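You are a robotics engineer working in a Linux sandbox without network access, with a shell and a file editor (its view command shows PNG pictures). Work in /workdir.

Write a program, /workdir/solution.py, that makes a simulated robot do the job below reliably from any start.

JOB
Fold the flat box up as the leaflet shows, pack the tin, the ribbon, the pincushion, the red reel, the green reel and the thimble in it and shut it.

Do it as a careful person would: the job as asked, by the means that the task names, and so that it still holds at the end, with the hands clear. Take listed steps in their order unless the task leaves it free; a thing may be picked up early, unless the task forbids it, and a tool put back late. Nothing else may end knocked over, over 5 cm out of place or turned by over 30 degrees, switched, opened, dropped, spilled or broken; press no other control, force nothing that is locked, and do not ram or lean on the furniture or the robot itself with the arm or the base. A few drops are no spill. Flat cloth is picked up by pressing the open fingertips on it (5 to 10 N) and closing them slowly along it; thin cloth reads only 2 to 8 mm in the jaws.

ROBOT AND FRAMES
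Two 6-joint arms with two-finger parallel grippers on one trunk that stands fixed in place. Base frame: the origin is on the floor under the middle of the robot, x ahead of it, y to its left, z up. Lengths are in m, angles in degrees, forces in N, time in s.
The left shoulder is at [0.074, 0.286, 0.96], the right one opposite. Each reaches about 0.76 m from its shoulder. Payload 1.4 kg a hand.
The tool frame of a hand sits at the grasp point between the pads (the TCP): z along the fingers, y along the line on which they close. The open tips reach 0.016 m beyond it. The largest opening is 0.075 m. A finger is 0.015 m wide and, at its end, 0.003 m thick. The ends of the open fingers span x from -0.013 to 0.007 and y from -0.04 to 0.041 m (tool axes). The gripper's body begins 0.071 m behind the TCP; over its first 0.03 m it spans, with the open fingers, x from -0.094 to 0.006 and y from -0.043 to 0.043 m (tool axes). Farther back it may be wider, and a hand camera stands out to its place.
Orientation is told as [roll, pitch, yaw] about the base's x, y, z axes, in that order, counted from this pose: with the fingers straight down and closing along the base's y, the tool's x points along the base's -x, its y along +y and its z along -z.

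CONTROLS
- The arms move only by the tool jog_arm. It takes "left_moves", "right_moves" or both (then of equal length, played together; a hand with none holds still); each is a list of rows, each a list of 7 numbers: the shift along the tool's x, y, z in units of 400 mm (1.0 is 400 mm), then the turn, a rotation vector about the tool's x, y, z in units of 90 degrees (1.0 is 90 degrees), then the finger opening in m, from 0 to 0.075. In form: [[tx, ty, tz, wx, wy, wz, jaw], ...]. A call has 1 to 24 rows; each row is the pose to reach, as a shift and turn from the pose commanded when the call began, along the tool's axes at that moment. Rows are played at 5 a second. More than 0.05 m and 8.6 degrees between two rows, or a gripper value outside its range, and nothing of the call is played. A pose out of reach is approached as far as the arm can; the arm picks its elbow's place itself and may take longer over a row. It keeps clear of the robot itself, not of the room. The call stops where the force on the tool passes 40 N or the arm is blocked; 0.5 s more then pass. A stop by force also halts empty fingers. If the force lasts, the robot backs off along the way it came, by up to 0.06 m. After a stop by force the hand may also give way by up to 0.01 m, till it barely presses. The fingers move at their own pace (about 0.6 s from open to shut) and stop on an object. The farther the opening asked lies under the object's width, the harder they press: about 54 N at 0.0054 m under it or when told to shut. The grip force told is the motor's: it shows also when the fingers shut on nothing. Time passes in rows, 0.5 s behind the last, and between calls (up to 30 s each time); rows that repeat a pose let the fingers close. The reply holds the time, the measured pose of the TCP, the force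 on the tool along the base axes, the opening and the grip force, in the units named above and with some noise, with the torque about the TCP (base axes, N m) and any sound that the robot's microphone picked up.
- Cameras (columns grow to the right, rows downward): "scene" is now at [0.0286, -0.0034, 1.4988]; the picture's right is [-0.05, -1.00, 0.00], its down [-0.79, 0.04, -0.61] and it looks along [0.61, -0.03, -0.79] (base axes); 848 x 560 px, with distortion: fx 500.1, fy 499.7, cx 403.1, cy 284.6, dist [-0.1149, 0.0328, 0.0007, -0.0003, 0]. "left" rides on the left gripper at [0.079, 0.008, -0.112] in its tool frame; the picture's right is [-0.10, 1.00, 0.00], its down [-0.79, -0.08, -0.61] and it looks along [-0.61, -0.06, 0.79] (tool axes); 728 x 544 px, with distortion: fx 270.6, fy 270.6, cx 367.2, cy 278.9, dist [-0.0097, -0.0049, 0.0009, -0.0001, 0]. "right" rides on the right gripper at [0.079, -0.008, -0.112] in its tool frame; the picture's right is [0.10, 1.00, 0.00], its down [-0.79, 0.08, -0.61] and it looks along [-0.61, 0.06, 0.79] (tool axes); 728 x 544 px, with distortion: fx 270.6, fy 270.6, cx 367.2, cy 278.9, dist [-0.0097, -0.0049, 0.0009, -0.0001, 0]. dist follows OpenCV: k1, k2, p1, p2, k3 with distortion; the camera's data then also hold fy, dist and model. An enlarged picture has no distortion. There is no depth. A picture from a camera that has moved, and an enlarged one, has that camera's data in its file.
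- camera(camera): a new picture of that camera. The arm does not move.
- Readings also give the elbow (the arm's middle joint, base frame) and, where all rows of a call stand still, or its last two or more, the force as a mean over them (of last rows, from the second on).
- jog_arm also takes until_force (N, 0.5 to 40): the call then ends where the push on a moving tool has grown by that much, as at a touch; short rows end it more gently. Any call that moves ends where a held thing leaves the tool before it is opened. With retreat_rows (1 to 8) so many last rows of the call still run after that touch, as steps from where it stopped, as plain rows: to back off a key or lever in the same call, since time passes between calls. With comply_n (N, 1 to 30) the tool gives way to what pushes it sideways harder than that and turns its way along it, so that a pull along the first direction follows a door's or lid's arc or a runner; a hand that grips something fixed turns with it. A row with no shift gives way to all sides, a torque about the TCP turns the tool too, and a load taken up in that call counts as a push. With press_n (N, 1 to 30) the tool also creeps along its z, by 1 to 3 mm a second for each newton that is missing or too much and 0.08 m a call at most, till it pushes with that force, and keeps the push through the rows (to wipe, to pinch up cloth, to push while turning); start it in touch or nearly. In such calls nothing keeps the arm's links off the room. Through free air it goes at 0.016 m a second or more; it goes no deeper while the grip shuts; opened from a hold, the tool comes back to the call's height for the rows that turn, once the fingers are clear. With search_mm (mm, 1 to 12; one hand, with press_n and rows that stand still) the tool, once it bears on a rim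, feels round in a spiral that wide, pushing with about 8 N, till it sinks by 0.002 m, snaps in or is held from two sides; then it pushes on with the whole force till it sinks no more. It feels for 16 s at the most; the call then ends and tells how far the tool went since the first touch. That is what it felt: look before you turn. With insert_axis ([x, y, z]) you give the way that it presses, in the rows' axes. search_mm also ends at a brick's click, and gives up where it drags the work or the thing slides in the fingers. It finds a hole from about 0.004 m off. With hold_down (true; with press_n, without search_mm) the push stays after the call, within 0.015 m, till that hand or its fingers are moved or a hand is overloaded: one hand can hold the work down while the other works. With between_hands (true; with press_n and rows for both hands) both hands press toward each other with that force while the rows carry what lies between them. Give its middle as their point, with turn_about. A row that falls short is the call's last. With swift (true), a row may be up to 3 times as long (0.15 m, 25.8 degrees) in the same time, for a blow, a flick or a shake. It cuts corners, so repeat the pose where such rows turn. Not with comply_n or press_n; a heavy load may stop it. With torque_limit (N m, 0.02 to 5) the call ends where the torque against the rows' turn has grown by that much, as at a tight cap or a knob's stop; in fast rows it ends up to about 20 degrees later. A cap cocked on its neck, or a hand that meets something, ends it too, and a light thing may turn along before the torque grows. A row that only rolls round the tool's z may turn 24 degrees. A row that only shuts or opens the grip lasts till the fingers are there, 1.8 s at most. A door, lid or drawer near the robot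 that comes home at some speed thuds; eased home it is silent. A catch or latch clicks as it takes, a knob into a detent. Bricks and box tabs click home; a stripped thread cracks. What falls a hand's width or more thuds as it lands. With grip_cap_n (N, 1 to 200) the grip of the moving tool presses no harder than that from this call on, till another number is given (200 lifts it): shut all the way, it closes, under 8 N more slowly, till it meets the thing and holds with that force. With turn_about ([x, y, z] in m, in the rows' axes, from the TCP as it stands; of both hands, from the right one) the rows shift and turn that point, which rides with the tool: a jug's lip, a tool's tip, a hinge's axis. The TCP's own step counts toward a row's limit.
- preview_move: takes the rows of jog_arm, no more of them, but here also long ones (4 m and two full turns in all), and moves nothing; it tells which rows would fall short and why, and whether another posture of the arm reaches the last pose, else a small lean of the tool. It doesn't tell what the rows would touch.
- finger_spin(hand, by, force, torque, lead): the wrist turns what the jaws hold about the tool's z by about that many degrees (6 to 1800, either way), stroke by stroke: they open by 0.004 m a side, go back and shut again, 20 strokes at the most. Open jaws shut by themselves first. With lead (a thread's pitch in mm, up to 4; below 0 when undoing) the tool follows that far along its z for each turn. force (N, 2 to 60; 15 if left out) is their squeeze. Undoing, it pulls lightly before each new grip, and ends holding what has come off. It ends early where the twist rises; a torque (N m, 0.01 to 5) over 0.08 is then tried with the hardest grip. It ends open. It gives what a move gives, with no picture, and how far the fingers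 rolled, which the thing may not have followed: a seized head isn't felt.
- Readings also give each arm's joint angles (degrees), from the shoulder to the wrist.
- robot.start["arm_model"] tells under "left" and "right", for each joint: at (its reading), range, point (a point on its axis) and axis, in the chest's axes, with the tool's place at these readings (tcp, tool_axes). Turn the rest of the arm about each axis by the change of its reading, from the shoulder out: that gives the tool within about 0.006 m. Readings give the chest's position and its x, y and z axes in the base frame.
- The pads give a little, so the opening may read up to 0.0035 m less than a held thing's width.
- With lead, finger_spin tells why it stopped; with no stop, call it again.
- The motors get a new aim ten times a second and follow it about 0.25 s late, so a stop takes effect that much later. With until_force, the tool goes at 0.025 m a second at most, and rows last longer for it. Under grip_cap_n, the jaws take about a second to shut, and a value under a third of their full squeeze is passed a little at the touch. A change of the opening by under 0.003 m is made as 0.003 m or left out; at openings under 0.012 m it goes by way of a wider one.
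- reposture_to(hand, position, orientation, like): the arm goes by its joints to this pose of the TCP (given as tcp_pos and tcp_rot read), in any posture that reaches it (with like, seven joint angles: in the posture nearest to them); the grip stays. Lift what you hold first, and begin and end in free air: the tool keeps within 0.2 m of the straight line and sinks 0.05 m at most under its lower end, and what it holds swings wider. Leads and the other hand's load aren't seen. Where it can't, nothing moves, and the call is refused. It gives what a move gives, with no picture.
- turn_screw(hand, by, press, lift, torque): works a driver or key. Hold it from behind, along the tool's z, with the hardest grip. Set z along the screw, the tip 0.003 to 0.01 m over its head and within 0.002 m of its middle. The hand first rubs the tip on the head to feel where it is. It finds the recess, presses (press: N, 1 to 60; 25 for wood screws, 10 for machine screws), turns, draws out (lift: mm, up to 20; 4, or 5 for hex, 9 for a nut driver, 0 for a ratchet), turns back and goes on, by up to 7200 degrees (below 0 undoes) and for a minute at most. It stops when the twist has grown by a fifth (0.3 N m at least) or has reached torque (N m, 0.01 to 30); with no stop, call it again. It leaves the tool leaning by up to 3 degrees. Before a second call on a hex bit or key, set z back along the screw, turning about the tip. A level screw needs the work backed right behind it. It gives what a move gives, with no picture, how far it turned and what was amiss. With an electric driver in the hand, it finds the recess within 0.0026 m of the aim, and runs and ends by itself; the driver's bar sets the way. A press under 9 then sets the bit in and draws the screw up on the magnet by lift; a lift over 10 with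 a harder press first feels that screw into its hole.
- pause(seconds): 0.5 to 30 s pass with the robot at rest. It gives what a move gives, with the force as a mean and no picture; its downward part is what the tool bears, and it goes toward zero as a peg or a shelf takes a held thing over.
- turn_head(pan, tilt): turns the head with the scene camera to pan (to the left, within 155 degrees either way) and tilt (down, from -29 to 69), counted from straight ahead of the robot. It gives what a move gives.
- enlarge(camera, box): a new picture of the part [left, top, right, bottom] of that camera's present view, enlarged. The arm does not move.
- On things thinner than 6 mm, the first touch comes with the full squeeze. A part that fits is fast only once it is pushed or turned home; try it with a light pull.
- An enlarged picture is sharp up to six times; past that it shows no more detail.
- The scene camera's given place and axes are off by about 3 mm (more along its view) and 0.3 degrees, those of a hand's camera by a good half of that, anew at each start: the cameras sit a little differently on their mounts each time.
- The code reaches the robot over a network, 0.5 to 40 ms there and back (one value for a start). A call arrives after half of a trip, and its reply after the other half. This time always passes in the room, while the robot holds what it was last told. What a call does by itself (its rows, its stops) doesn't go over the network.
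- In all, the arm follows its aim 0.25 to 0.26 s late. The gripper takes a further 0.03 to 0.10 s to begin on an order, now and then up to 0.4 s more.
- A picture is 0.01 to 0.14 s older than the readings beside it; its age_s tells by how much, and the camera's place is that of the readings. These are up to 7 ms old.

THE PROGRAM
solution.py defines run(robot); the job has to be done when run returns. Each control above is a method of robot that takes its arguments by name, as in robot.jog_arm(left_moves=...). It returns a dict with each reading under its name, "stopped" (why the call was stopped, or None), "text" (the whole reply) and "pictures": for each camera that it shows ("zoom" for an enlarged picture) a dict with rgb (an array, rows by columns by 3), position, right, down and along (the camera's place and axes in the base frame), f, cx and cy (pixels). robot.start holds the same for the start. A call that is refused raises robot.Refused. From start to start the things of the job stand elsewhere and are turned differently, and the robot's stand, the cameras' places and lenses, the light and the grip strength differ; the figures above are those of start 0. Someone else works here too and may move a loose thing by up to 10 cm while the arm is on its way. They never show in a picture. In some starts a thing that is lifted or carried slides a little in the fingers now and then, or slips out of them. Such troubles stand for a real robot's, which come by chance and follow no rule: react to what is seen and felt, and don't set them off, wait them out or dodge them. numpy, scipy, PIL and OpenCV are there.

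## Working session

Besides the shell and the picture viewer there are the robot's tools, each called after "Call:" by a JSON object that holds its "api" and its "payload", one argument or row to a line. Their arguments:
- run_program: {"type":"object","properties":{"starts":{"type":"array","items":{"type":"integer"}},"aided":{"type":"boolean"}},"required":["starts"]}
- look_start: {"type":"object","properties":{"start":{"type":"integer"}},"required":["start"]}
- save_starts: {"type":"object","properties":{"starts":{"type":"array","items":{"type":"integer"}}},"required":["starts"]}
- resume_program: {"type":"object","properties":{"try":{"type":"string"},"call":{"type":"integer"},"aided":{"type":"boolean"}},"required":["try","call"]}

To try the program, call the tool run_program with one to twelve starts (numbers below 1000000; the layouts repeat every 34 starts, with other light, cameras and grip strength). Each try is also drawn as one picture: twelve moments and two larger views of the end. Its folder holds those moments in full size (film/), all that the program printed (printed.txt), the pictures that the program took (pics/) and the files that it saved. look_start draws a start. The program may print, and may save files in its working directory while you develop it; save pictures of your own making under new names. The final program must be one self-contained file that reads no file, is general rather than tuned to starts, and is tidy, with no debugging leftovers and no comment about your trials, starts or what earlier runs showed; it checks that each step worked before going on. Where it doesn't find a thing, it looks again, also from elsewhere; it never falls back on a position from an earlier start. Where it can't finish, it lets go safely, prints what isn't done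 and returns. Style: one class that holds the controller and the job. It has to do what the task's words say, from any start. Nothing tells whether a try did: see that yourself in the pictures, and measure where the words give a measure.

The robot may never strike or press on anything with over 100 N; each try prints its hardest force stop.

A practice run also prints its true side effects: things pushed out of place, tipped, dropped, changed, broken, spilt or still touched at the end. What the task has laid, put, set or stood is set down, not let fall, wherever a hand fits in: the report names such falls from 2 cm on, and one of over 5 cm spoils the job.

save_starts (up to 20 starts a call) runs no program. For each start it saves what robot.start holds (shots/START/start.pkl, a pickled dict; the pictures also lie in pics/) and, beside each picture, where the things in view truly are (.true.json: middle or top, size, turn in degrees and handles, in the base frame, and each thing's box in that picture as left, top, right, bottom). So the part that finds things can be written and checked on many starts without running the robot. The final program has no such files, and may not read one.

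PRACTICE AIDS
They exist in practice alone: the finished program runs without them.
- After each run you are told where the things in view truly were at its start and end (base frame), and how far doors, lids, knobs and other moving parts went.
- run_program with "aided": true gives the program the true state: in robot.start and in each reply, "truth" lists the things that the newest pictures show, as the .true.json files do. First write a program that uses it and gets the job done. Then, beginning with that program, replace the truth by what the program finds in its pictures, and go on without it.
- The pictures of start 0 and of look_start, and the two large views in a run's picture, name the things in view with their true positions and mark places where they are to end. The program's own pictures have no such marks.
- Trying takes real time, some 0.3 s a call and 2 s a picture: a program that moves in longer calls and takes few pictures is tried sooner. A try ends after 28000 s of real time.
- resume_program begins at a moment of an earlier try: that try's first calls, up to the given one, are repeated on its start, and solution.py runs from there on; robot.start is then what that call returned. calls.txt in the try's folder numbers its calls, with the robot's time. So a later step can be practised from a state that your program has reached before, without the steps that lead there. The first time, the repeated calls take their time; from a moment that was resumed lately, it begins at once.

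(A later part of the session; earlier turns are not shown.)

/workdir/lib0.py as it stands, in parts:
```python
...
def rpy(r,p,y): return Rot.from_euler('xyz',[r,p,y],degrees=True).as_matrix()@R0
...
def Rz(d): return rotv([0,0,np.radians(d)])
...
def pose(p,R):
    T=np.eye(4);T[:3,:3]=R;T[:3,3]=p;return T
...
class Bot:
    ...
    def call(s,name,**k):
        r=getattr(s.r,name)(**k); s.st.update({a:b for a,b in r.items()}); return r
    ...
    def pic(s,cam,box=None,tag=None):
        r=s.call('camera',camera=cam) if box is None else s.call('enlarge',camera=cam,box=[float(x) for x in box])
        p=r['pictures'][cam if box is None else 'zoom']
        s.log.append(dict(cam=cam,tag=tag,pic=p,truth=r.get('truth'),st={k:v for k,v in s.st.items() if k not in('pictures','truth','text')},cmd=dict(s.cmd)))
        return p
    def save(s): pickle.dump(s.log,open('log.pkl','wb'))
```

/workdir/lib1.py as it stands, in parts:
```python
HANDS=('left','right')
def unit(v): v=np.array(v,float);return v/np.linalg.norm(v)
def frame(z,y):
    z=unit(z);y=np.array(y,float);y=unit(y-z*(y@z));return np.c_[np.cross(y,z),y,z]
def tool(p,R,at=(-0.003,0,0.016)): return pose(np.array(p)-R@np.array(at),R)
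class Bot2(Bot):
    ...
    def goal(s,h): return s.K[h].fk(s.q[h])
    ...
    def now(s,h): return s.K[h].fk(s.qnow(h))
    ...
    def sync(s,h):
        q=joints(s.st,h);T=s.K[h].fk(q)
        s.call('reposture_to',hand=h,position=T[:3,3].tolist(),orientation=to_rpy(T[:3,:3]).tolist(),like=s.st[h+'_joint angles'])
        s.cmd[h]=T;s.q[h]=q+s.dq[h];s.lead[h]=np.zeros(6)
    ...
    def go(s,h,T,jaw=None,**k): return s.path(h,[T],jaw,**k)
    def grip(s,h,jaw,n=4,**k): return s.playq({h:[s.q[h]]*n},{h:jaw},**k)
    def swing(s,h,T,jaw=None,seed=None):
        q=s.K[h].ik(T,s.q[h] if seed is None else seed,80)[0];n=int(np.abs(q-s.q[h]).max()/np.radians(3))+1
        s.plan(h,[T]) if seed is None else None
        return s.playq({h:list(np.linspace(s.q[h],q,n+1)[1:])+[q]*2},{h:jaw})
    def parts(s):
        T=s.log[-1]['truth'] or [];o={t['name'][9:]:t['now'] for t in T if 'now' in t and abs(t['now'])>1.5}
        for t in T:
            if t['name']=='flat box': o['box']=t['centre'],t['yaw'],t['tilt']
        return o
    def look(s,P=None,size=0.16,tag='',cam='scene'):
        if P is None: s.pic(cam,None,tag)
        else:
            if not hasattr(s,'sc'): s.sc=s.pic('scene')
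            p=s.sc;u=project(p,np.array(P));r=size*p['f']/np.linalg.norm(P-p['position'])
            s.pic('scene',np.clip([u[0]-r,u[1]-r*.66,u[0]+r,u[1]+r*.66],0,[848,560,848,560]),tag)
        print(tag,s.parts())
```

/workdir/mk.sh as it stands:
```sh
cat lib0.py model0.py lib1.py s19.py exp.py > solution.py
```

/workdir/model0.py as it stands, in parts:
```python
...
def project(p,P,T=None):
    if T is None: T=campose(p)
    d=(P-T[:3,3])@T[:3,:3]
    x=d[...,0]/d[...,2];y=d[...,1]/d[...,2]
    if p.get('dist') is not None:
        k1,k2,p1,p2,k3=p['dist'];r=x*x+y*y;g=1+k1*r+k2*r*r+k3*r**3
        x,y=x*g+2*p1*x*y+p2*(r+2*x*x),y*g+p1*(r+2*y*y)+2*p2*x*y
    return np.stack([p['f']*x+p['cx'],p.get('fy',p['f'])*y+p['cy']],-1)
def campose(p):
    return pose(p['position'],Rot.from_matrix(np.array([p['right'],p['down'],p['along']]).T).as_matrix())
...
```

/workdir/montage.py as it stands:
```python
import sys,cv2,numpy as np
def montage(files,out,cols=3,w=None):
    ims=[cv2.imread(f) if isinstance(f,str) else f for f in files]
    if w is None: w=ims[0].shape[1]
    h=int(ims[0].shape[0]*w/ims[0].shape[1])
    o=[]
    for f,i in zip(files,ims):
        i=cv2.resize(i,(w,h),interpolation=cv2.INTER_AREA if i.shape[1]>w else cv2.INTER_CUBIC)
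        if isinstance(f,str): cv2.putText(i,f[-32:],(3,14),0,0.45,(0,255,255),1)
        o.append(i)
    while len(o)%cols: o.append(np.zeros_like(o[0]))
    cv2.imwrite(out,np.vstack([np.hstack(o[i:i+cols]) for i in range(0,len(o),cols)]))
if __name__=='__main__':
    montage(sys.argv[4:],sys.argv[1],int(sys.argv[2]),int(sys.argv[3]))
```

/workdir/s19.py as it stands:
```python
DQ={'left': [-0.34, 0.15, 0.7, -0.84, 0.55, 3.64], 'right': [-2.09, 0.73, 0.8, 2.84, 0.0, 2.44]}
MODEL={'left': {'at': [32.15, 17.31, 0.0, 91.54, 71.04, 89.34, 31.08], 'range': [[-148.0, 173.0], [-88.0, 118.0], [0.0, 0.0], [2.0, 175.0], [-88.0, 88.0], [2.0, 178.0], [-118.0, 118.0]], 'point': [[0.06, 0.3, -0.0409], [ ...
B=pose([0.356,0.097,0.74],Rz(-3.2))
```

```bash
cd /workdir && cat dry.py v.py cal0.py && ls runs shots | head -80
```

```text
import pickle,sys,numpy as np
G={};exec(open('solution.py').read(),G);globals().update({k:G[k] for k in('pose','rpy','to_rpy','rotv','Kin','joints')})
def spheres(K,q,jaw):
    T,P,A=K.fk(q,True);L=[]
    for s in(-1,1):
        L+=[(-3,s*(jaw*500+2),10,7),(-8,s*(jaw*500+4),-8,11),(-8,s*(jaw*500+7),-30,14),(-32,s*(jaw*500+7),-32,14)]+[(x,s*(jaw*500+12),-58,15) for x in(-8,-30,-52,-74)]
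    L+=[(x,y,-82,16) for x in(-10,-44,-78) for y in(-34,0,34)]+[(-44,0,z,31) for z in(-105,-130,-155)]+[(90,0,-122,20),(55,0,-127,8),(20,0,-127,8)]
    L=np.array(L)/1000;C=L[:,:3]@T[:3,:3].T+T[:3,3]
    C2=[P[4],P[4]-A[4]*0.04,P[3]]+[P[3]+(P[2]-P[3])*f for f in(.25,.5,.75,1)]
    return np.vstack([C,C2]),np.r_[L[:,3],[.04]*7]
class Mock:
    class Refused(Exception):pass
    def __init__(s,n):
        s.start=pickle.load(open(f'shots/{n}/start.pkl','rb'));s.st=dict(s.start)
        s.K={h:Kin(s.start['arm_model'][h],np.array([0,0,.96])) for h in('left','right')}
        s.q={h:joints(s.st,h) for h in s.K};s.T={h:s.K[h].fk(s.q[h]) for h in s.K};s.jaw={h:.075 for h in s.K};s.n=0
    def put(s,h,T):
        q,e=s.K[h].ik(T,s.q[h]);L=s.K[h].lim
        if e>1e-3 or (q<L[:,0]).any() or (q>L[:,1]).any(): print('!! LIMIT',s.n,h,np.degrees(q).round())
        s.q[h]=q;s.T[h]=T;s.st[h+'_tcp_pos']=T[:3,3].tolist();s.st[h+'_tcp_rot']=to_rpy(T[:3,:3]).tolist();s.st[h+'_joint angles']=np.insert(np.degrees(q),2,0).tolist();s.st[h+'_grip_width']=s.jaw[h]
    def jog_arm(s,left_moves=None,right_moves=None,**k):
        M={h:m for h,m in(('left',left_moves),('right',right_moves)) if m};T0=dict(s.T);d=1;lo=1;s.n+=1
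        for i in range(len(next(iter(M.values())))):
            for h,m in M.items():
                r=np.array(m[i]);p=np.array(m[i-1]) if i else np.zeros(7)
                if np.linalg.norm((r-p)[:3])*.4>.05 or np.degrees(np.linalg.norm(G['logr'](rotv(p[3:6]*np.pi/2).T@rotv(r[3:6]*np.pi/2))))>8.6 or not 0<=r[6]<=.075: print('!! STEP',s.n,h,i)
                s.jaw[h]=r[6];s.put(h,T0[h]@pose(r[:3]*.4,rotv(r[3:6]*np.pi/2)))
            (a,ra),(b,rb)=[spheres(s.K[h],s.q[h],s.jaw[h]) for h in s.K]
            d=min(d,(np.linalg.norm(a[:,None]-b,axis=2)-ra[:,None]-rb).min());lo=min(lo,(a[16:,2]-ra[16:]).min()-.74,(b[16:,2]-rb[16:]).min()-.74)
            for c,r in((a,ra),(b,rb)):
                g=np.hypot(np.maximum(c[:,0]-.16,0),np.maximum(np.abs(c[:,2]-.885)-.01,0))-r
                if g.min()<.015 and i%5==0: print('!! plate',s.n,round(g.min()*1000))
        if d<.02 or lo<.015: print('!! near',s.n,'hands %.0f table %.0f'%(d*1000,lo*1000))
        return dict(s.st,text='')
    def reposture_to(s,hand,position,orientation,like=None):
        if like: s.q[hand]=np.radians(like)[[0,1,3,4,5,6]]
        s.put(hand,pose(position,rpy(*orientation)));return dict(s.st)
    def camera(s,camera): return dict(s.st)
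    def enlarge(s,camera,box): return dict(s.st,pictures={'zoom':s.start['pictures'][camera]})
    def __getattr__(s,n): return lambda **k:dict(s.st)
G['Bot'].save=lambda s:None
if '-v' not in sys.argv: G['print']=lambda *a,**k:None
G['run'](Mock(G.get('START',19)));print('dry ok')
import sys,glob,cv2,numpy as np
from montage import montage
# v.py run cols width idx... (index into the pictures taken)
d=sorted(glob.glob('runs/*'))[-1] if sys.argv[1]=='-' else glob.glob(f'runs/{int(sys.argv[1]):03d}_*')[0]
F=[f for f in sorted(glob.glob(d+'/pics/*.png')) if '/000_' not in f];print(d,len(F))
I=[int(a) for a in sys.argv[4:]] or range(len(F));O=[]
for i in I:
    im=cv2.imread(F[i]);im=np.clip(255*(im/255.)**.75*1.1,0,255).astype(np.uint8)
    if im.shape[:2]!=(565,848): im=cv2.resize(im[:int(im.shape[1]*565/848)],(848,565))
    cv2.putText(im,f'{i} '+F[i].split('/')[-1][:-4],(5,25),0,.9,(0,255,255),2);O.append(im)
montage(O,'tmp/m1.png',int(sys.argv[2]),int(sys.argv[3]))
exec(open('lib0.py').read());exec(open('model0.py').read())
from scipy.ndimage import map_coordinates as mc
def samples(step=0.003):
    P=[];N=[]
    for a,b in zip(OUT,np.roll(OUT,-1,0)):
        l=np.linalg.norm(b-a)
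        if l<0.008: continue
        t=(b-a)/l;n=np.array([t[1],-t[0]])
        for s in np.arange(0.002,l-0.002,step):
            p=a+s*t
            if 85<abs(p[0])*1000<91 and abs(p[1])<0.125: continue
            P.append(p);N.append(n)
    return np.array(P),np.array(N)
def fit(p,B,T,dbg=None):
    rgb=p['rgb'].astype(np.float32);g=cv2.GaussianBlur(rgb,(0,0),0.8)
    s=g.sum(2)+15;c=(g[...,0]-g[...,2])/s
    lin=g[...,2]-g[...,0]
    P,N=samples();N3=np.c_[N,0*N[:,0]]@B[:3,:3].T
    for rng in (40,25,12,6,3,3):
        P3=np.c_[P,0*N[:,0]]@B[:3,:3].T+B[:3,3]
        front=((T[:3,3]-P3)*N3).sum(1)>0
        P3[:,2]+=np.where(front,-0.0015,0.0015)
        uv=project(p,P3,T);tg=project(p,P3+1e-3*np.cross([0,0,1],N3),T)-uv
        n=np.c_[tg[:,1],-tg[:,0]];n/=np.linalg.norm(n,axis=1)[:,None]
        n*=np.sign((n*(project(p,P3+1e-3*N3,T)-uv)).sum(1))[:,None]
        o=np.arange(-rng-3,rng+3.01,0.5);S=uv[:,None]+o[None,:,None]*n[:,None]
        v=mc(c,[S[...,1],S[...,0]],order=1,cval=0);b=mc(g[...,2],[S[...,1],S[...,0]],order=1)
        sc=np.minimum(v[:,:-12],0.08)+np.minimum(-v[:,12:],0.08);ok=(v[:,:-12]>0.04)&(v[:,12:]<-0.04)
        d=(v[:,5:-7]-v[:,7:-5])*ok;k=d.argmax(1);good=d.max(1)>0.02
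        off=o[6:-6][k]
        J=np.stack([((project(p,P3,T@twist(np.eye(6)[i]*1e-5))-uv)*n).sum(1)/1e-5 for i in range(6)],1)[good];off=off[good]
        x=np.zeros(6)
        for it in range(10):
            r=off-J@x;w=1/(1+(r/(rng/5))**2);x=np.linalg.solve((J.T*w)@J,(J.T*w)@off)
        T=T@twist(x)
    if dbg:
        im=p['rgb'][...,::-1].copy()
        for u,gd in zip(project(p,P3,T),good): cv2.circle(im,tuple(np.round(u*16).astype(int)),12,(0,255,0) if gd else (0,0,255),-1,cv2.LINE_AA,4)
        cv2.imwrite(dbg,im)
    return T,good.sum(),np.median(np.abs(r))
if __name__=='__main__':
    L=pickle.load(open('runs/005_start0/log.pkl','rb'));st=pickle.load(open('shots/0/start.pkl','rb'))
    B=pose([0.498,0.106,0.7415],Rz(1.1))
    K={h:Kin(st['arm_model'][h],np.array([0,0,0.96])) for h in('left','right')}
    np.set_printoptions(precision=1)
    for i,l in enumerate(L):
        if l['tag']!='cal':continue
        h=l['cam'];p=l['pic'];C=campose(p);M=pose(l['st'][h+'_tcp_pos'],rpy(*l['st'][h+'_tcp_rot']));q=joints(l['st'],h)
        F=K[h].fk(q);X=np.linalg.inv(F)@C
        T,n,r=fit(p,B,C,f'tmp/f{i}.png');Tt=T@np.linalg.inv(X)
        q2,e=K[h].ik(Tt,q)
        print(h[0],n,round(r,2),'fk',(F-M)[:3,3]*1000,'tcp err',(Tt-F)[:3,3]*1000,np.degrees(logr(Tt[:3,:3]@F[:3,:3].T)),'dq',np.degrees(q2-q))
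runs:
002_start0
004_start0
005_start0
006_start19
007_start19
008_start19
009_start19
010_start19
011_start19
012_start19
013_start19
014_start19
015_start19

shots:
0
1
10
11
12
13
14
15
16
17
18
19
2
3
34
35
36
37
38
39
4
40
41
42
43
44
45
46
47
48
49
5
50
51
52
53
6
7
8
9
```

View /workdir/start0/pics/000_scene.png

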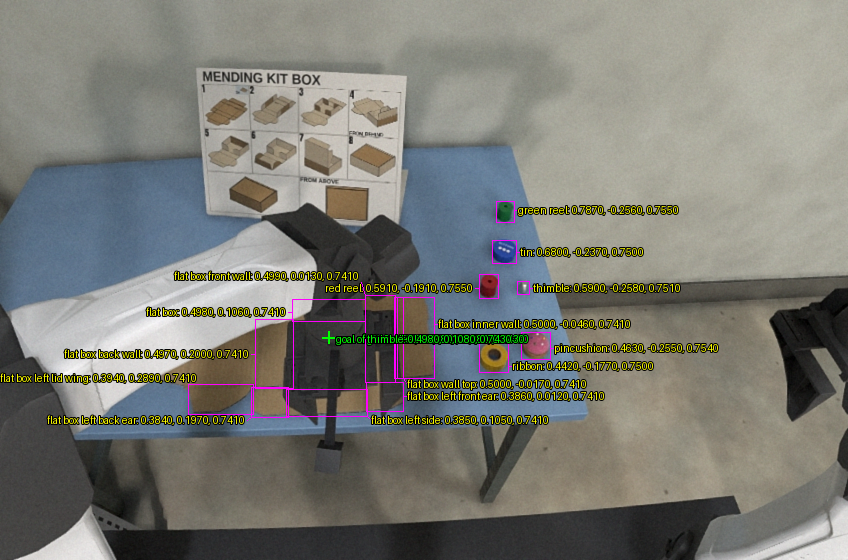

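```bash
cd /workdir && cat > exp.py <<'EOF'
def P(x,y,z): return B[:3,:3]@(np.array([x,y,z])/1000)+B[:3,3]
def D(x,y,z): return B[:3,:3]@unit([x,y,z])
def angle(b,n):
    return ([t['now'] for t in b.log[-1]['truth'] or [] if t['name']=='flat box '+n]+[None])[0]
def run(robot):
  b=Bot2(robot,MODEL,DQ)
  try:
    for h in HANDS: b.sync(h)
    b.call('turn_head',pan=15,tilt=62)
    h='left';y=20
    def T(x,z,th,jaw):
        th=np.radians(th);R=frame(D(np.sin(th),0,-np.cos(th)),D(np.cos(th),0,np.sin(th)))
        return tool(P(x,y,z),R,(-0.003,-jaw/2,0.0125))
    def tips():
        w=b.st[h+'_grip_width'];M=np.linalg.inv(B)@b.now(h)
        return ' '.join('%.0f,%.1f'%tuple((M@[-.003,s*w/2,.0125,1])[[0,2]]*1000) for s in(-1,1))+' w%.1f g%.0f fz%.0f'%(w*1000,b.st[h+'_finger_force'],b.st[h+'_contact_force'][2])
    for dn,j1,th0 in ((-10,.061,-5),(-18,.058,-5),(-18,.055,-7)):
        b.swing(h,T(74,25,th0,.072),jaw=.072)
        b.go(h,T(74,8,th0,.072),step=.008);print('above',tips())
        b.go(h,T(74,dn,th0,.072),step=.005);print('down',tips())
        b.go(h,T(77,dn,th0,j1),jaw=j1,hold=4);b.pic(h);print('shut',tips(),b.parts())
        for th in (0,5,10,15,22,30,40):
            b.go(h,T(77,dn,th,j1),turn=3,hold=0);b.pic(h);a=angle(b,'right side') or 0
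            print(' th',th,tips(),a)
            if th>=15 and a<2: break
        b.look(P(110,0,20),.12,'end')
        b.grip(h,.075);b.go(h,pose(b.goal(h)[:3,3]+[0,0,.06],b.goal(h)[:3,:3]));b.look(P(110,0,20),.12,'released')
        if a>15: break
  finally: b.save()
EOF
sh mk.sh && python3 dry.py
```

```text
dry ok
```

Call:
{"api": "run_program", "payload": {
  "starts": [19],
  "aided": true
}}

```text
start 19: the program ran to its end; ended at 54 s after 56 calls; force stops 0; side effects: none; picture: runs/016_start19/film.png
truly, at the start (base frame, m): flat box middle [0.356, 0.097, 0.741], turned -3.0 degrees; tin middle [0.455, -0.147, 0.75], turned -59.0 degrees; flat box inside top [0.356, 0.099, 0.743], turned -3.0 degrees; ribbon middle [0.536, -0.123, 0.75], turned -149.0 degrees; pincushion middle [0.611, -0.041, 0.754], turned -13.0 degrees; red reel middle [0.578, -0.215, 0.755], turned -128.0 degrees; green reel middle [0.695, -0.074, 0.755], turned -25.0 degrees; thimble middle [0.322, -0.168, 0.751], turned -140.0 degrees; flat box left side middle [0.243, 0.103, 0.741], turned to -0.0 degrees (shut 90.0, open 0.0); flat box back wall middle [0.361, 0.19, 0.741], turned to -0.0 degrees (shut 90.0, open 0.0); flat box left back ear middle [0.249, 0.196, 0.741], turned to 0.0 degrees (shut 90.0, open 0.0); flat box front wall middle [0.351, 0.004, 0.741], turned to -0.0 degrees (shut 90.0, open 0.0); flat box left front ear middle [0.238, 0.011, 0.741], turned to -0.0 degrees (shut 90.0, open 0.0); flat box wall top middle [0.349, -0.026, 0.741], turned to -0.0 degrees (shut 90.0, open 0.0); flat box right side middle [0.469, 0.091, 0.741], turned to -0.0 degrees (shut 90.0, open 0.0); flat box inner wall middle [0.347, -0.055, 0.741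], turned to -0.0 degrees (shut 90.0, open 0.0)
truly, at the end (base frame, m): flat box middle [0.352, 0.098, 0.742], turned -3.0 degrees; tin middle [0.455, -0.147, 0.75], turned -59.0 degrees; flat box inside top [0.352, 0.1, 0.743], turned -3.0 degrees; ribbon middle [0.536, -0.123, 0.75], turned -149.0 degrees; pincushion middle [0.611, -0.041, 0.754], turned -13.0 degrees; red reel middle [0.578, -0.215, 0.755], turned -128.0 degrees; green reel middle [0.695, -0.074, 0.755], turned -25.0 degrees; thimble middle [0.322, -0.168, 0.751], turned -140.0 degrees; flat box right side middle [0.465, 0.091, 0.742], turned to 0.0 degrees (shut 90.0, open 0.0); flat box right back ear middle [0.47, 0.184, 0.742], turned to 0.0 degrees (shut 90.0, open 0.0); flat box right front ear middle [0.46, -0.001, 0.742], turned to 0.0 degrees (shut 90.0, open 0.0); flat box back wall middle [0.358, 0.191, 0.742], turned to -0.0 degrees (shut 90.0, open 0.0); flat box front wall middle [0.347, 0.005, 0.742], turned to 0.0 degrees (shut 90.0, open 0.0); flat box right lid wing middle [0.464, 0.276, 0.742], turned to 0.0 degrees (shut 90.0, open 0.0); flat box wall top middle [0.345, -0.025, 0.742], turned to -0.0 degrees (shut 90.0, open 0.0); flat box lid middle [0.363, 0.279, 0.742], turned to 0.0 degrees (shut 90.0, open 0.0)
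truly, parts that move: flat box left side turns from 90 (shut) to 0 (open) degrees: -0 at the start, -0 to -0 on the way, -0 at the end; flat box back wall turns from 90 (shut) to 0 (open) degrees: -0 at the start, -0 to -0 on the way, -0 at the end; flat box left back ear turns from 90 (shut) to 0 (open) degrees: 0 at the start, 0 to 0 on the way, 0 at the end; flat box front wall turns from 90 (shut) to 0 (open) degrees: -0 at the start, -0 to -0 on the way, 0 at the end; flat box left front ear turns from 90 (shut) to 0 (open) degrees: -0 at the start, -0 to -0 on the way, -0 at the end; flat box wall top turns from 90 (shut) to 0 (open) degrees: -0 at the start, -0 to -0 on the way, -0 at the end; flat box right side turns from 90 (shut) to 0 (open) degrees: -0 at the start, -0 to -0 on the way, 0 at the end; flat box inner wall turns from 90 (shut) to 0 (open) degrees: -0 at the start, -0 to -0 on the way, -0 at the end
above 74,9.0 146,2.9 w72.0 g0 fz2
down 75,4.7 147,-1.2 w71.7 g0 fz10
shut 83,3.5 144,-0.5 w60.8 g0 fz7 {'box': ([0.356, 0.097, 0.741], -3.0, 0)}
 th 0 83,3.1 144,4.5 w60.8 g0 fz5 0
 th 5 83,3.5 143,10.2 w60.8 g0 fz5 0
 th 10 82,3.7 142,15.5 w60.8 g0 fz5 0
 th 15 82,3.9 140,20.9 w60.8 g0 fz6 0
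end {'box': ([0.356, 0.097, 0.741], -3.0, 0)}
released {'box': ([0.356, 0.097, 0.742], -3.0, 0)}
above 74,8.9 145,2.7 w71.7 g0 fz2
down 74,4.2 146,-1.7 w71.4 g0 fz10
shut 86,2.0 143,-1.1 w57.3 g0 fz11 {'box': ([0.356, 0.097, 0.742], -3.0, 0)}
 th 0 86,2.7 144,4.8 w57.6 g0 fz7 0
 th 5 86,3.0 143,10.0 w57.3 g0 fz8 0
 th 10 86,3.2 142,15.0 w57.3 g0 fz8 0
 th 15 85,3.5 140,20.1 w57.3 g0 fz9 0
end {'box': ([0.356, 0.097, 0.741], -3.0, 0)}
released {'box': ([0.354, 0.097, 0.741], -3.0, 0)}
above 74,8.4 146,-0.0 w72.0 g0 fz2
down 75,6.8 146,-1.4 w71.7 g0 fz13
shut 89,3.0 144,-1.1 w54.7 g0 fz9 {'box': ([0.354, 0.097, 0.741], -3.0, 0)}
 th 0 89,2.7 144,4.9 w54.7 g0 fz7 0
 th 5 89,3.0 143,10.3 w54.7 g0 fz8 0
 th 10 88,3.3 141,15.4 w54.7 g0 fz8 0
 th 15 88,3.6 140,20.1 w54.7 g0 fz8 0
end {'box': ([0.354, 0.097, 0.741], -3.0, 0)}
released {'box': ([0.352, 0.098, 0.742], -3.0, 0)}
```

```bash
cd /workdir && cat > exp.py <<'EOF'
def P(x,y,z): return B[:3,:3]@(np.array([x,y,z])/1000)+B[:3,3]
def D(x,y,z): return B[:3,:3]@unit([x,y,z])
def angle(b,n):
    return ([t['now'] for t in b.log[-1]['truth'] or [] if t['name']=='flat box '+n]+[None])[0]
def rebox(b):
    for t in b.log[-1]['truth'] or []:
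        if t['name']=='flat box': B[:]=pose([*t['centre'][:2],.74],Rz(t['yaw']))
def run(robot):
  b=Bot2(robot,MODEL,DQ)
  try:
    for h in HANDS: b.sync(h)
    b.call('turn_head',pan=15,tilt=62)
    h='left';y=20
    def T(x,z,th,jaw,s=-1):
        th=np.radians(th);R=frame(D(np.sin(th),0,-np.cos(th)),D(np.cos(th),0,np.sin(th)))
        return tool(P(x,y,z),R,(-0.003,s*jaw/2,0.0125))
    def tips():
        w=b.st[h+'_grip_width'];M=np.linalg.inv(B)@b.now(h)
        return ' '.join('%.0f,%.1f'%tuple((M@[-.003,s*w/2,.0125,1])[[0,2]]*1000) for s in(-1,1))+' w%.1f g%.0f fz%.0f'%(w*1000,b.st[h+'_finger_force'],b.st[h+'_contact_force'][2])
    for dn,j1,th1 in ((-10,.066,-2),(-18,.062,-2),(-26,.060,0)):
        b.swing(h,T(146,25,-9,.072,1),jaw=.072)
        b.go(h,T(146,-1,-9,.072,1),step=.008);print('above',tips())
        b.go(h,T(134,-1,-9,.072,1),step=.004);b.pic(h);print('touch',tips(),b.parts());rebox(b)
        b.go(h,T(140,dn,th1,.072,1),step=.005);print('down',tips())
        x=68+(.072-j1)*500
        b.go(h,T(x,dn,th1,j1),jaw=j1,hold=4);b.pic(h);print('shut',tips(),b.parts())
        for th in (2,5,10,15,22,30,40):
            b.go(h,T(x,dn,th,j1),turn=3,hold=0);b.pic(h);a=angle(b,'right side') or 0
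            print(' th',th,tips(),a)
            if th>=10 and a<2: break
        b.look(P(110,0,20),.12,'end')
        b.grip(h,.075);b.go(h,pose(b.goal(h)[:3,3]+[0,0,.06],b.goal(h)[:3,:3]));b.look(P(110,0,20),.12,'released');rebox(b)
        if a>15: break
  finally: b.save()
EOF
sh mk.sh && python3 dry.py
```

```text
dry ok
```

Call:
{"api": "run_program", "payload": {
  "starts": [19],
  "aided": true
}}

```text
start 19: the program ran to its end; ended at 56 s after 56 calls; force stops 0; side effects: none; picture: runs/017_start19/film.png
truly, at the start (base frame, m): flat box middle [0.356, 0.097, 0.741], turned -3.0 degrees; tin middle [0.455, -0.147, 0.75], turned -59.0 degrees; flat box inside top [0.356, 0.099, 0.743], turned -3.0 degrees; ribbon middle [0.536, -0.123, 0.75], turned -149.0 degrees; pincushion middle [0.611, -0.041, 0.754], turned -13.0 degrees; red reel middle [0.578, -0.215, 0.755], turned -128.0 degrees; green reel middle [0.695, -0.074, 0.755], turned -25.0 degrees; thimble middle [0.322, -0.168, 0.751], turned -140.0 degrees; flat box left side middle [0.243, 0.103, 0.741], turned to -0.0 degrees (shut 90.0, open 0.0); flat box back wall middle [0.361, 0.19, 0.741], turned to -0.0 degrees (shut 90.0, open 0.0); flat box left back ear middle [0.249, 0.196, 0.741], turned to 0.0 degrees (shut 90.0, open 0.0); flat box front wall middle [0.351, 0.004, 0.741], turned to -0.0 degrees (shut 90.0, open 0.0); flat box left front ear middle [0.238, 0.011, 0.741], turned to -0.0 degrees (shut 90.0, open 0.0); flat box wall top middle [0.349, -0.026, 0.741], turned to -0.0 degrees (shut 90.0, open 0.0); flat box right side middle [0.469, 0.091, 0.741], turned to -0.0 degrees (shut 90.0, open 0.0); flat box inner wall middle [0.347, -0.055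, 0.741], turned to -0.0 degrees (shut 90.0, open 0.0)
truly, at the end (base frame, m): flat box middle [0.358, 0.097, 0.742], turned -3.0 degrees; tin middle [0.455, -0.147, 0.75], turned -59.0 degrees; flat box inside top [0.358, 0.099, 0.743], turned -3.0 degrees; ribbon middle [0.536, -0.123, 0.75], turned -149.0 degrees; pincushion middle [0.611, -0.041, 0.754], turned -13.0 degrees; red reel middle [0.578, -0.215, 0.755], turned -128.0 degrees; green reel middle [0.695, -0.074, 0.755], turned -25.0 degrees; thimble middle [0.322, -0.168, 0.751], turned -140.0 degrees; flat box right side middle [0.471, 0.091, 0.742], turned to 0.0 degrees (shut 90.0, open 0.0); flat box right back ear middle [0.476, 0.183, 0.742], turned to 0.0 degrees (shut 90.0, open 0.0); flat box right front ear middle [0.466, -0.001, 0.742], turned to 0.0 degrees (shut 90.0, open 0.0); flat box back wall middle [0.363, 0.19, 0.742], turned to 0.0 degrees (shut 90.0, open 0.0); flat box front wall middle [0.353, 0.004, 0.742], turned to 0.0 degrees (shut 90.0, open 0.0); flat box right lid wing middle [0.469, 0.276, 0.742], turned to 0.0 degrees (shut 90.0, open 0.0); flat box wall top middle [0.352, -0.026, 0.742], turned to 0.0 degrees (shut 90.0, open 0.0); flat box lid middle [0.368, 0.278, 0.742], turned to -0.0 degrees (shut 90.0, open 0.0)
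truly, parts that move: flat box left side turns from 90 (shut) to 0 (open) degrees: -0 at the start, -0 to -0 on the way, -0 at the end; flat box back wall turns from 90 (shut) to 0 (open) degrees: -0 at the start, -0 to -0 on the way, 0 at the end; flat box left back ear turns from 90 (shut) to 0 (open) degrees: 0 at the start, 0 to 0 on the way, 0 at the end; flat box front wall turns from 90 (shut) to 0 (open) degrees: -0 at the start, -0 to -0 on the way, 0 at the end; flat box left front ear turns from 90 (shut) to 0 (open) degrees: -0 at the start, -0 to -0 on the way, -0 at the end; flat box wall top turns from 90 (shut) to 0 (open) degrees: -0 at the start, -0 to -0 on the way, 0 at the end; flat box right side turns from 90 (shut) to 0 (open) degrees: -0 at the start, -0 to 4.9 on the way, 0 at the end; flat box inner wall turns from 90 (shut) to 0 (open) degrees: -0 at the start, -0 to -0 on the way, -0 at the end
above 75,11.9 146,0.8 w72.0 g0 fz2
touch 73,10.1 144,1.0 w72.0 g1 fz1 {'box': ([0.356, 0.097, 0.741], -3.0, 0)}
down 73,3.2 145,2.1 w72.0 g0 fz4
shut 75,2.5 141,1.4 w65.9 g0 fz7 {'box': ([0.357, 0.097, 0.741], -3.0, 0)}
 th 2 75,3.2 141,6.5 w65.9 g0 fz4 0
 th 5 74,3.3 140,9.8 w65.9 g0 fz6 0
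 th 10 74,3.8 139,15.8 w65.9 g0 fz5 0
end {'box': ([0.357, 0.097, 0.741], -3.0, 0)}
released {'box': ([0.357, 0.097, 0.742], -3.0, 0)}
above 74,11.0 145,-0.3 w72.0 g0 fz4
touch 72,10.2 143,1.2 w72.0 g0 fz1 {'box': ([0.357, 0.097, 0.742], -3.0, 0)}
down 73,2.6 145,1.5 w72.0 g0 fz7
shut 76,2.0 139,0.9 w62.7 g5 fz9 {'box': ([0.357, 0.097, 0.741], -3.0, 0)}
 th 2 77,2.7 139,5.6 w62.4 g3 fz8 4.9
 th 5 76,2.8 138,9.1 w61.8 g0 fz8 0.2
 th 10 76,3.3 137,14.7 w61.8 g0 fz9 0.2
end {'box': ([0.357, 0.097, 0.741], -3.0, 0)}
released {'box': ([0.357, 0.097, 0.742], -3.0, 0)}
above 74,11.6 145,0.7 w72.0 g0 fz2
touch 71,10.8 142,1.1 w72.0 g1 fz0 {'box': ([0.357, 0.097, 0.742], -3.0, 0)}
down 72,2.3 144,3.2 w72.0 g0 fz10
shut 74,2.1 134,2.6 w60.2 g0 fz10 {'box': ([0.358, 0.097, 0.741], -3.0, 0)}
 th 2 74,2.1 134,4.2 w60.2 g0 fz10 0
 th 5 73,2.3 133,7.5 w60.2 g0 fz12 0
 th 10 73,2.7 132,13.0 w60.2 g1 fz13 0
end {'box': ([0.358, 0.097, 0.741], -3.0, 0)}
released {'box': ([0.358, 0.097, 0.742], -3.0, 0)}
```

```bash
cd /workdir && cat > s19b.py <<'EOF'
def P(x,y,z): return B[:3,:3]@(np.array([x,y,z])/1000)+B[:3,3]
def D(x,y,z): return B[:3,:3]@unit([x,y,z])
def angle(b,n):
    return ([t['now'] for t in b.log[-1]['truth'] or [] if t['name']=='flat box '+n]+[None])[0]
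def rebox(b):
    for t in b.log[-1]['truth'] or []:
        if t['name']=='flat box': B[:]=pose([*t['centre'][:2],.74],Rz(t['yaw']))
def tipzoom(b,h,s,r=45,tag=''):
    p=b.r.start['pictures'][h];X=np.linalg.inv(pose(b.r.start[h+'_tcp_pos'],rpy(*b.r.start[h+'_tcp_rot'])))@campose(p)
    u=project(p,np.array([0,s*b.st[h+'_grip_width']/2,.010]),X)
    b.pic(h,[u[0]-r*1.33,u[1]-r,u[0]+r*1.33,u[1]+r],tag)
def tips(b,h):
    w=b.st[h+'_grip_width'];M=np.linalg.inv(B)@b.now(h)
    return ' '.join('%.0f,%.0f,%.1f'%tuple((M@[-.003,s*w/2,.0125,1])[:3]*1000) for s in(-1,1))+' w%.1f g%.0f fz%.0f'%(w*1000,b.st[h+'_finger_force'],b.st[h+'_contact_force'][2])
def up(b,h,d=.06): b.go(h,pose(b.goal(h)[:3,3]+[0,0,d],b.goal(h)[:3,:3]))
EOF
echo 'cat lib0.py model0.py lib1.py s19.py s19b.py exp.py > solution.py' > mk.sh
cat > exp.py <<'EOF'
def run(robot):
  b=Bot2(robot,MODEL,DQ)
  try:
    for h in HANDS: b.sync(h)
    b.call('turn_head',pan=15,tilt=62)
    h='left';y=20
    def T(x,z,th,jaw,s=-1):
        th=np.radians(th);R=frame(D(np.sin(th),0,-np.cos(th)),D(np.cos(th),0,np.sin(th)))
        return tool(P(x,y,z),R,(-0.003,s*jaw/2,0.0125))
    for dn,cap,th1 in ((-18,8,-3),(-24,14,-3.5)):
        b.swing(h,T(144,25,th1,.072,1),jaw=.072)
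        b.go(h,T(144,8,th1,.072,1),step=.008)
        b.go(h,T(144,dn,th1,.072,1),step=.005);tipzoom(b,h,1);print('down',tips(b,h))
        b.grip(h,0.0,n=3,grip_cap_n=cap);tipzoom(b,h,1);print('shut',tips(b,h),b.parts())
        j1=b.st[h+'_grip_width'];x=144-36-j1*500
        if j1>.05:
          for th in (0,3,6,10,15,22,30,40):
            b.go(h,T(x,dn,th,j1),turn=3,hold=0);tipzoom(b,h,1);a=angle(b,'right side') or 0
            print(' th',th,tips(b,h),a)
            if th>=6 and a<2: break
        else: a=0
        up(b,h,.03) if a<15 else None
        b.grip(h,.075);up(b,h);b.look(P(110,0,20),.12,'released');rebox(b)
        if a>15: return
    for th in (0,20,-20):
        s=1 if th<0 else -1;y=0
        b.swing(h,T(20,25,th,.03,s),jaw=.03)
        b.go(h,T(20,-10,th,.03,s),step=.008);print('press',tips(b,h))
        y=40;b.go(h,T(20,-10,th,.03,s),step=.008);b.pic(h);print('drag',tips(b,h),b.parts())
        up(b,h);rebox(b)
  finally: b.save()
EOF
sh mk.sh && sed -i "s/def enlarge(s,camera,box): return dict(s.st,pictures={'zoom':s.start\['pictures'\]\[camera\]})/&/" dry.py && python3 dry.py
```

```text
dry ok
```

Call:
{"api": "run_program", "payload": {
  "starts": [19],
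  "aided": true
}}

```text
start 19: the program ran to its end; ended at 73 s after 46 calls; force stops 0; side effects: none; picture: runs/018_start19/film.png
truly, at the start (base frame, m): flat box middle [0.356, 0.097, 0.741], turned -3.0 degrees; tin middle [0.455, -0.147, 0.75], turned -59.0 degrees; flat box inside top [0.356, 0.099, 0.743], turned -3.0 degrees; ribbon middle [0.536, -0.123, 0.75], turned -149.0 degrees; pincushion middle [0.611, -0.041, 0.754], turned -13.0 degrees; red reel middle [0.578, -0.215, 0.755], turned -128.0 degrees; green reel middle [0.695, -0.074, 0.755], turned -25.0 degrees; thimble middle [0.322, -0.168, 0.751], turned -140.0 degrees; flat box left side middle [0.243, 0.103, 0.741], turned to -0.0 degrees (shut 90.0, open 0.0); flat box back wall middle [0.361, 0.19, 0.741], turned to -0.0 degrees (shut 90.0, open 0.0); flat box left back ear middle [0.249, 0.196, 0.741], turned to 0.0 degrees (shut 90.0, open 0.0); flat box front wall middle [0.351, 0.004, 0.741], turned to -0.0 degrees (shut 90.0, open 0.0); flat box left front ear middle [0.238, 0.011, 0.741], turned to -0.0 degrees (shut 90.0, open 0.0); flat box wall top middle [0.349, -0.026, 0.741], turned to -0.0 degrees (shut 90.0, open 0.0); flat box right side middle [0.469, 0.091, 0.741], turned to -0.0 degrees (shut 90.0, open 0.0); flat box inner wall middle [0.347, -0.055, 0.741], turned to -0.0 degrees (shut 90.0, open 0.0)
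truly, at the end (base frame, m): flat box middle [0.374, 0.15, 0.742], turned -2.0 degrees; tin middle [0.455, -0.147, 0.75], turned -59.0 degrees; flat box inside top [0.374, 0.152, 0.743], turned -2.0 degrees; ribbon middle [0.536, -0.123, 0.75], turned -149.0 degrees; pincushion middle [0.611, -0.041, 0.754], turned -13.0 degrees; red reel middle [0.578, -0.215, 0.755], turned -128.0 degrees; green reel middle [0.695, -0.074, 0.755], turned -25.0 degrees; thimble middle [0.322, -0.168, 0.751], turned -140.0 degrees; flat box back wall middle [0.377, 0.244, 0.742], turned to -0.0 degrees (shut 90.0, open 0.0); flat box right side middle [0.487, 0.147, 0.742], turned to 0.6 degrees (shut 90.0, open 0.0); flat box front wall middle [0.371, 0.057, 0.742], turned to 0.0 degrees (shut 90.0, open 0.0); flat box left side middle [0.261, 0.154, 0.742], turned to 0.0 degrees (shut 90.0, open 0.0); flat box right back ear middle [0.49, 0.239, 0.742], turned to 0.0 degrees (shut 90.0, open 0.0); flat box wall top middle [0.37, 0.027, 0.742], turned to -0.0 degrees (shut 90.0, open 0.0); flat box left back ear middle [0.264, 0.247, 0.742], turned to 0.0 degrees (shut 90.0, open 0.0); flat box right front ear middle [0.484, 0.054, 0.742], turned to 0.0 degrees (shut 90.0, open 0.0)
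truly, parts that move: flat box left side turns from 90 (shut) to 0 (open) degrees: -0 at the start, -0 to -0 on the way, 0 at the end; flat box back wall turns from 90 (shut) to 0 (open) degrees: -0 at the start, -0 to -0 on the way, -0 at the end; flat box left back ear turns from 90 (shut) to 0 (open) degrees: 0 at the start, 0 to 0 on the way, 0 at the end; flat box front wall turns from 90 (shut) to 0 (open) degrees: -0 at the start, -0 to -0 on the way, 0 at the end; flat box left front ear turns from 90 (shut) to 0 (open) degrees: -0 at the start, -0 to -0 on the way, -0 at the end; flat box wall top turns from 90 (shut) to 0 (open) degrees: -0 at the start, -0 to -0 on the way, -0 at the end; flat box right side turns from 90 (shut) to 0 (open) degrees: -0 at the start, -0 to 4 on the way, 0.6 at the end; flat box inner wall turns from 90 (shut) to 0 (open) degrees: -0 at the start, -0 to -0 on the way, 0 at the end
down 73,19,2.2 144,19,-1.4 w71.7 g0 fz10
shut 87,18,1.3 139,18,-0.4 w52.2 g6 fz11 {'box': ([0.355, 0.097, 0.741], -3.0, 0)}
 th 0 86,18,2.7 139,17,3.7 w52.2 g5 fz7 4.0
 th 3 91,18,2.9 131,18,5.7 w40.0 g0 fz4 0
 th 6 94,19,2.9 121,19,5.8 w27.5 g0 fz8 0
released {'box': ([0.36, 0.098, 0.742], -4.0, 0)}
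down 72,19,2.8 143,19,-1.4 w70.7 g0 fz12
shut 92,18,1.1 138,18,-0.3 w46.1 g13 fz12 {'box': ([0.359, 0.098, 0.741], -4.0, 0)}
released {'box': ([0.346, 0.1, 0.742], -5.0, 0)}
press 18,5,2.1 47,5,2.1 w29.8 g0 fz9
drag 26,24,3.4 57,24,4.4 w30.1 g1 fz7 {'box': ([0.353, 0.113, 0.741], -4.0, 0)}
press 16,6,3.4 44,5,13.9 w30.1 g0 fz17
drag 32,23,5.0 60,23,16.9 w30.1 g0 fz5 {'box': ([0.37, 0.126, 0.741], -3.0, 0)}
press -12,1,12.8 16,1,2.4 w29.8 g0 fz8
drag -7,28,13.5 21,28,3.5 w29.8 g0 fz6 {'box': ([0.374, 0.149, 0.741], -2.0, 0)}
```

```bash
cd /workdir && ls runs/018_start19/pics | head -30; python3 v.py - 3 1500 0 1 2 3 7 8
```

```text
000_left.json
000_left.png
000_right.json
000_right.png
000_scene.json
000_scene.png
010_zoom.json
010_zoom.png
013_zoom.json
013_zoom.png
015_zoom.json
015_zoom.png
017_zoom.json
017_zoom.png
019_zoom.json
019_zoom.png
024_scene.json
024_scene.png
025_zoom.json
025_zoom.png
030_zoom.json
030_zoom.png
033_zoom.json
033_zoom.png
037_zoom.json
037_zoom.png
042_left.json
042_left.png
049_left.json
049_left.png
runs/018_start19 13
```

View /workdir/tmp/m1.png

```text
read_image /workdir/tmp/m1.png failed: ret.returncode=1, ret.stderr=b'convert: the picture is 4500x1998 pixels; each side may be at most 4096\n'
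```

```bash
cd /workdir && python3 v.py - 3 480 0 1 2 3 7 8
```

```text
runs/018_start19 13
```

View /workdir/tmp/m1.png

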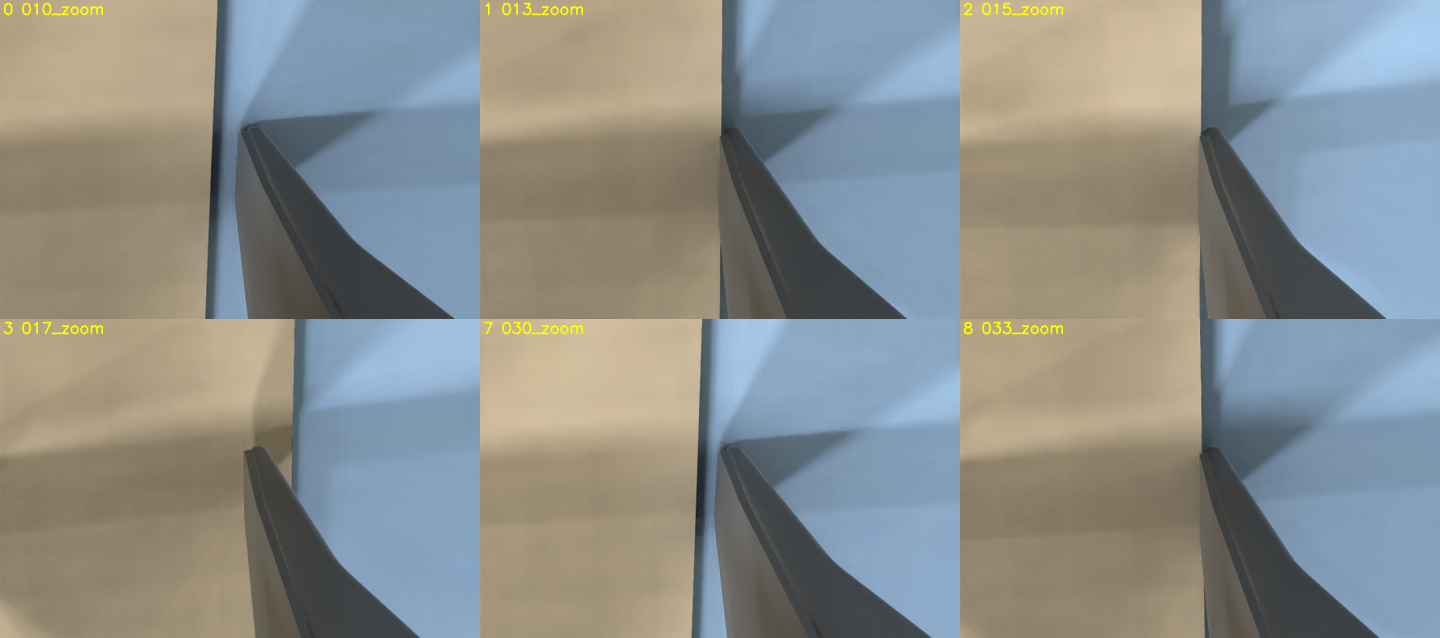

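```bash
cd /workdir && python3 -c "
import cv2,numpy as np
a=cv2.imread('runs/018_start19/pics/042_left.png');b=cv2.imread('runs/018_start19/pics/049_left.png')
cv2.imwrite('tmp/m1.png',np.hstack([a,b]))"; cat runs/018_start19/calls.txt | cut -c1-150 | sed -n 8,24p
```

```text
8 14.6 s enlarge
9 20.5 s jog_arm
10 20.5 s enlarge
11 21.4 s jog_arm
12 21.5 s enlarge
13 22.7 s jog_arm
14 22.7 s enlarge
15 23.6 s jog_arm
16 23.6 s enlarge
17 25.2 s jog_arm
18 27.0 s jog_arm
19 28.7 s jog_arm
20 28.7 s camera
21 28.8 s enlarge
22 30.7 s jog_arm
23 32.2 s jog_arm
24 34.6 s jog_arm
```

View /workdir/tmp/m1.png

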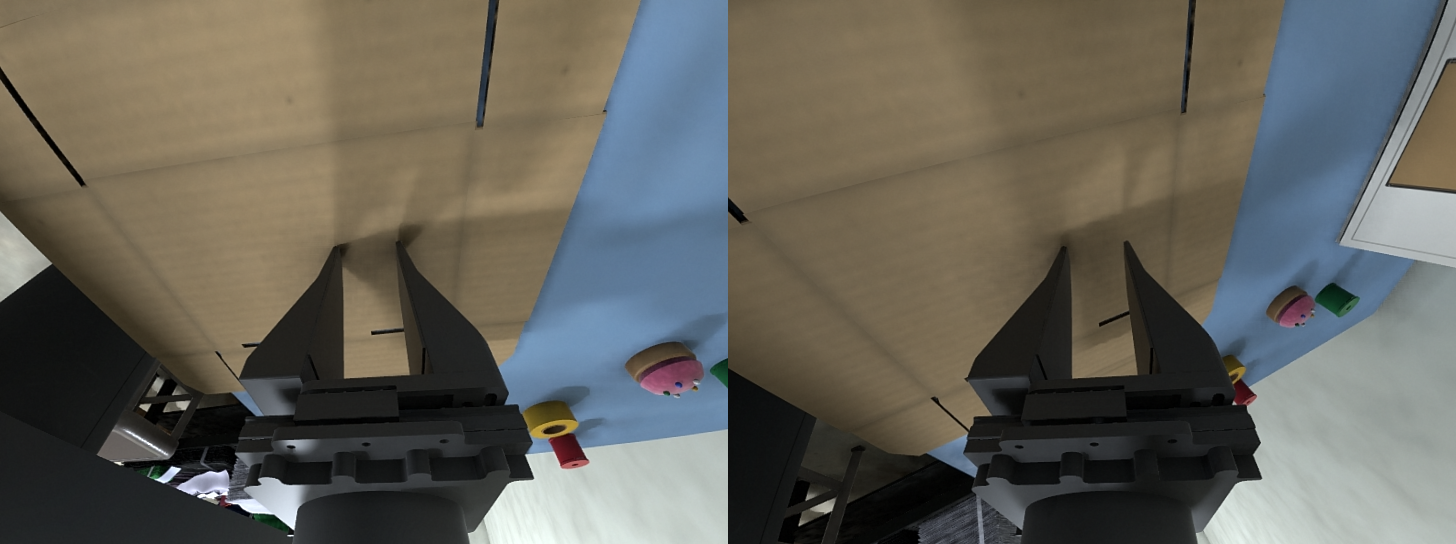

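```bash
cd /workdir && cat > exp.py <<'EOF'
def run(robot):
  b=Bot2(robot,MODEL,DQ)
  try:
    for h in HANDS: b.sync(h)
    b.call('turn_head',pan=15,tilt=62)
    h='left';y=20
    def T(x,z,th,jaw,s=-1):
        th=np.radians(th);R=frame(D(np.sin(th),0,-np.cos(th)),D(np.cos(th),0,np.sin(th)))
        return tool(P(x,y,z),R,(-0.003,s*jaw/2,0.0125))
    for y,dn,th1 in ((20,-12,-2),(20,-28,-2),(20,-45,-2),(95,-20,-2)):
        b.swing(h,T(78,25,th1,.069),jaw=.069)
        b.go(h,T(78,10,th1,.069),step=.008)
        b.go(h,T(78,dn,th1,.069),step=.008);print('down',y,dn,tips(b,h))
        for j in np.arange(.0655,.035,-.0035):
            b.grip(h,j,n=2);print('   %.1f'%(j*1000),tips(b,h))
            if b.st[h+'_finger_force']>25: break
        tipzoom(b,h,-1);tipzoom(b,h,1);b.pic(h);print(b.parts())
        if b.st[h+'_finger_force']>15: 
            b.go(h,T(78,0,th1,.069));b.grip(h,.06)
        up(b,h);b.grip(h,.069);b.pic(h);rebox(b)
  finally: b.save()
EOF
sh mk.sh && python3 dry.py
```

```text
dry ok
```

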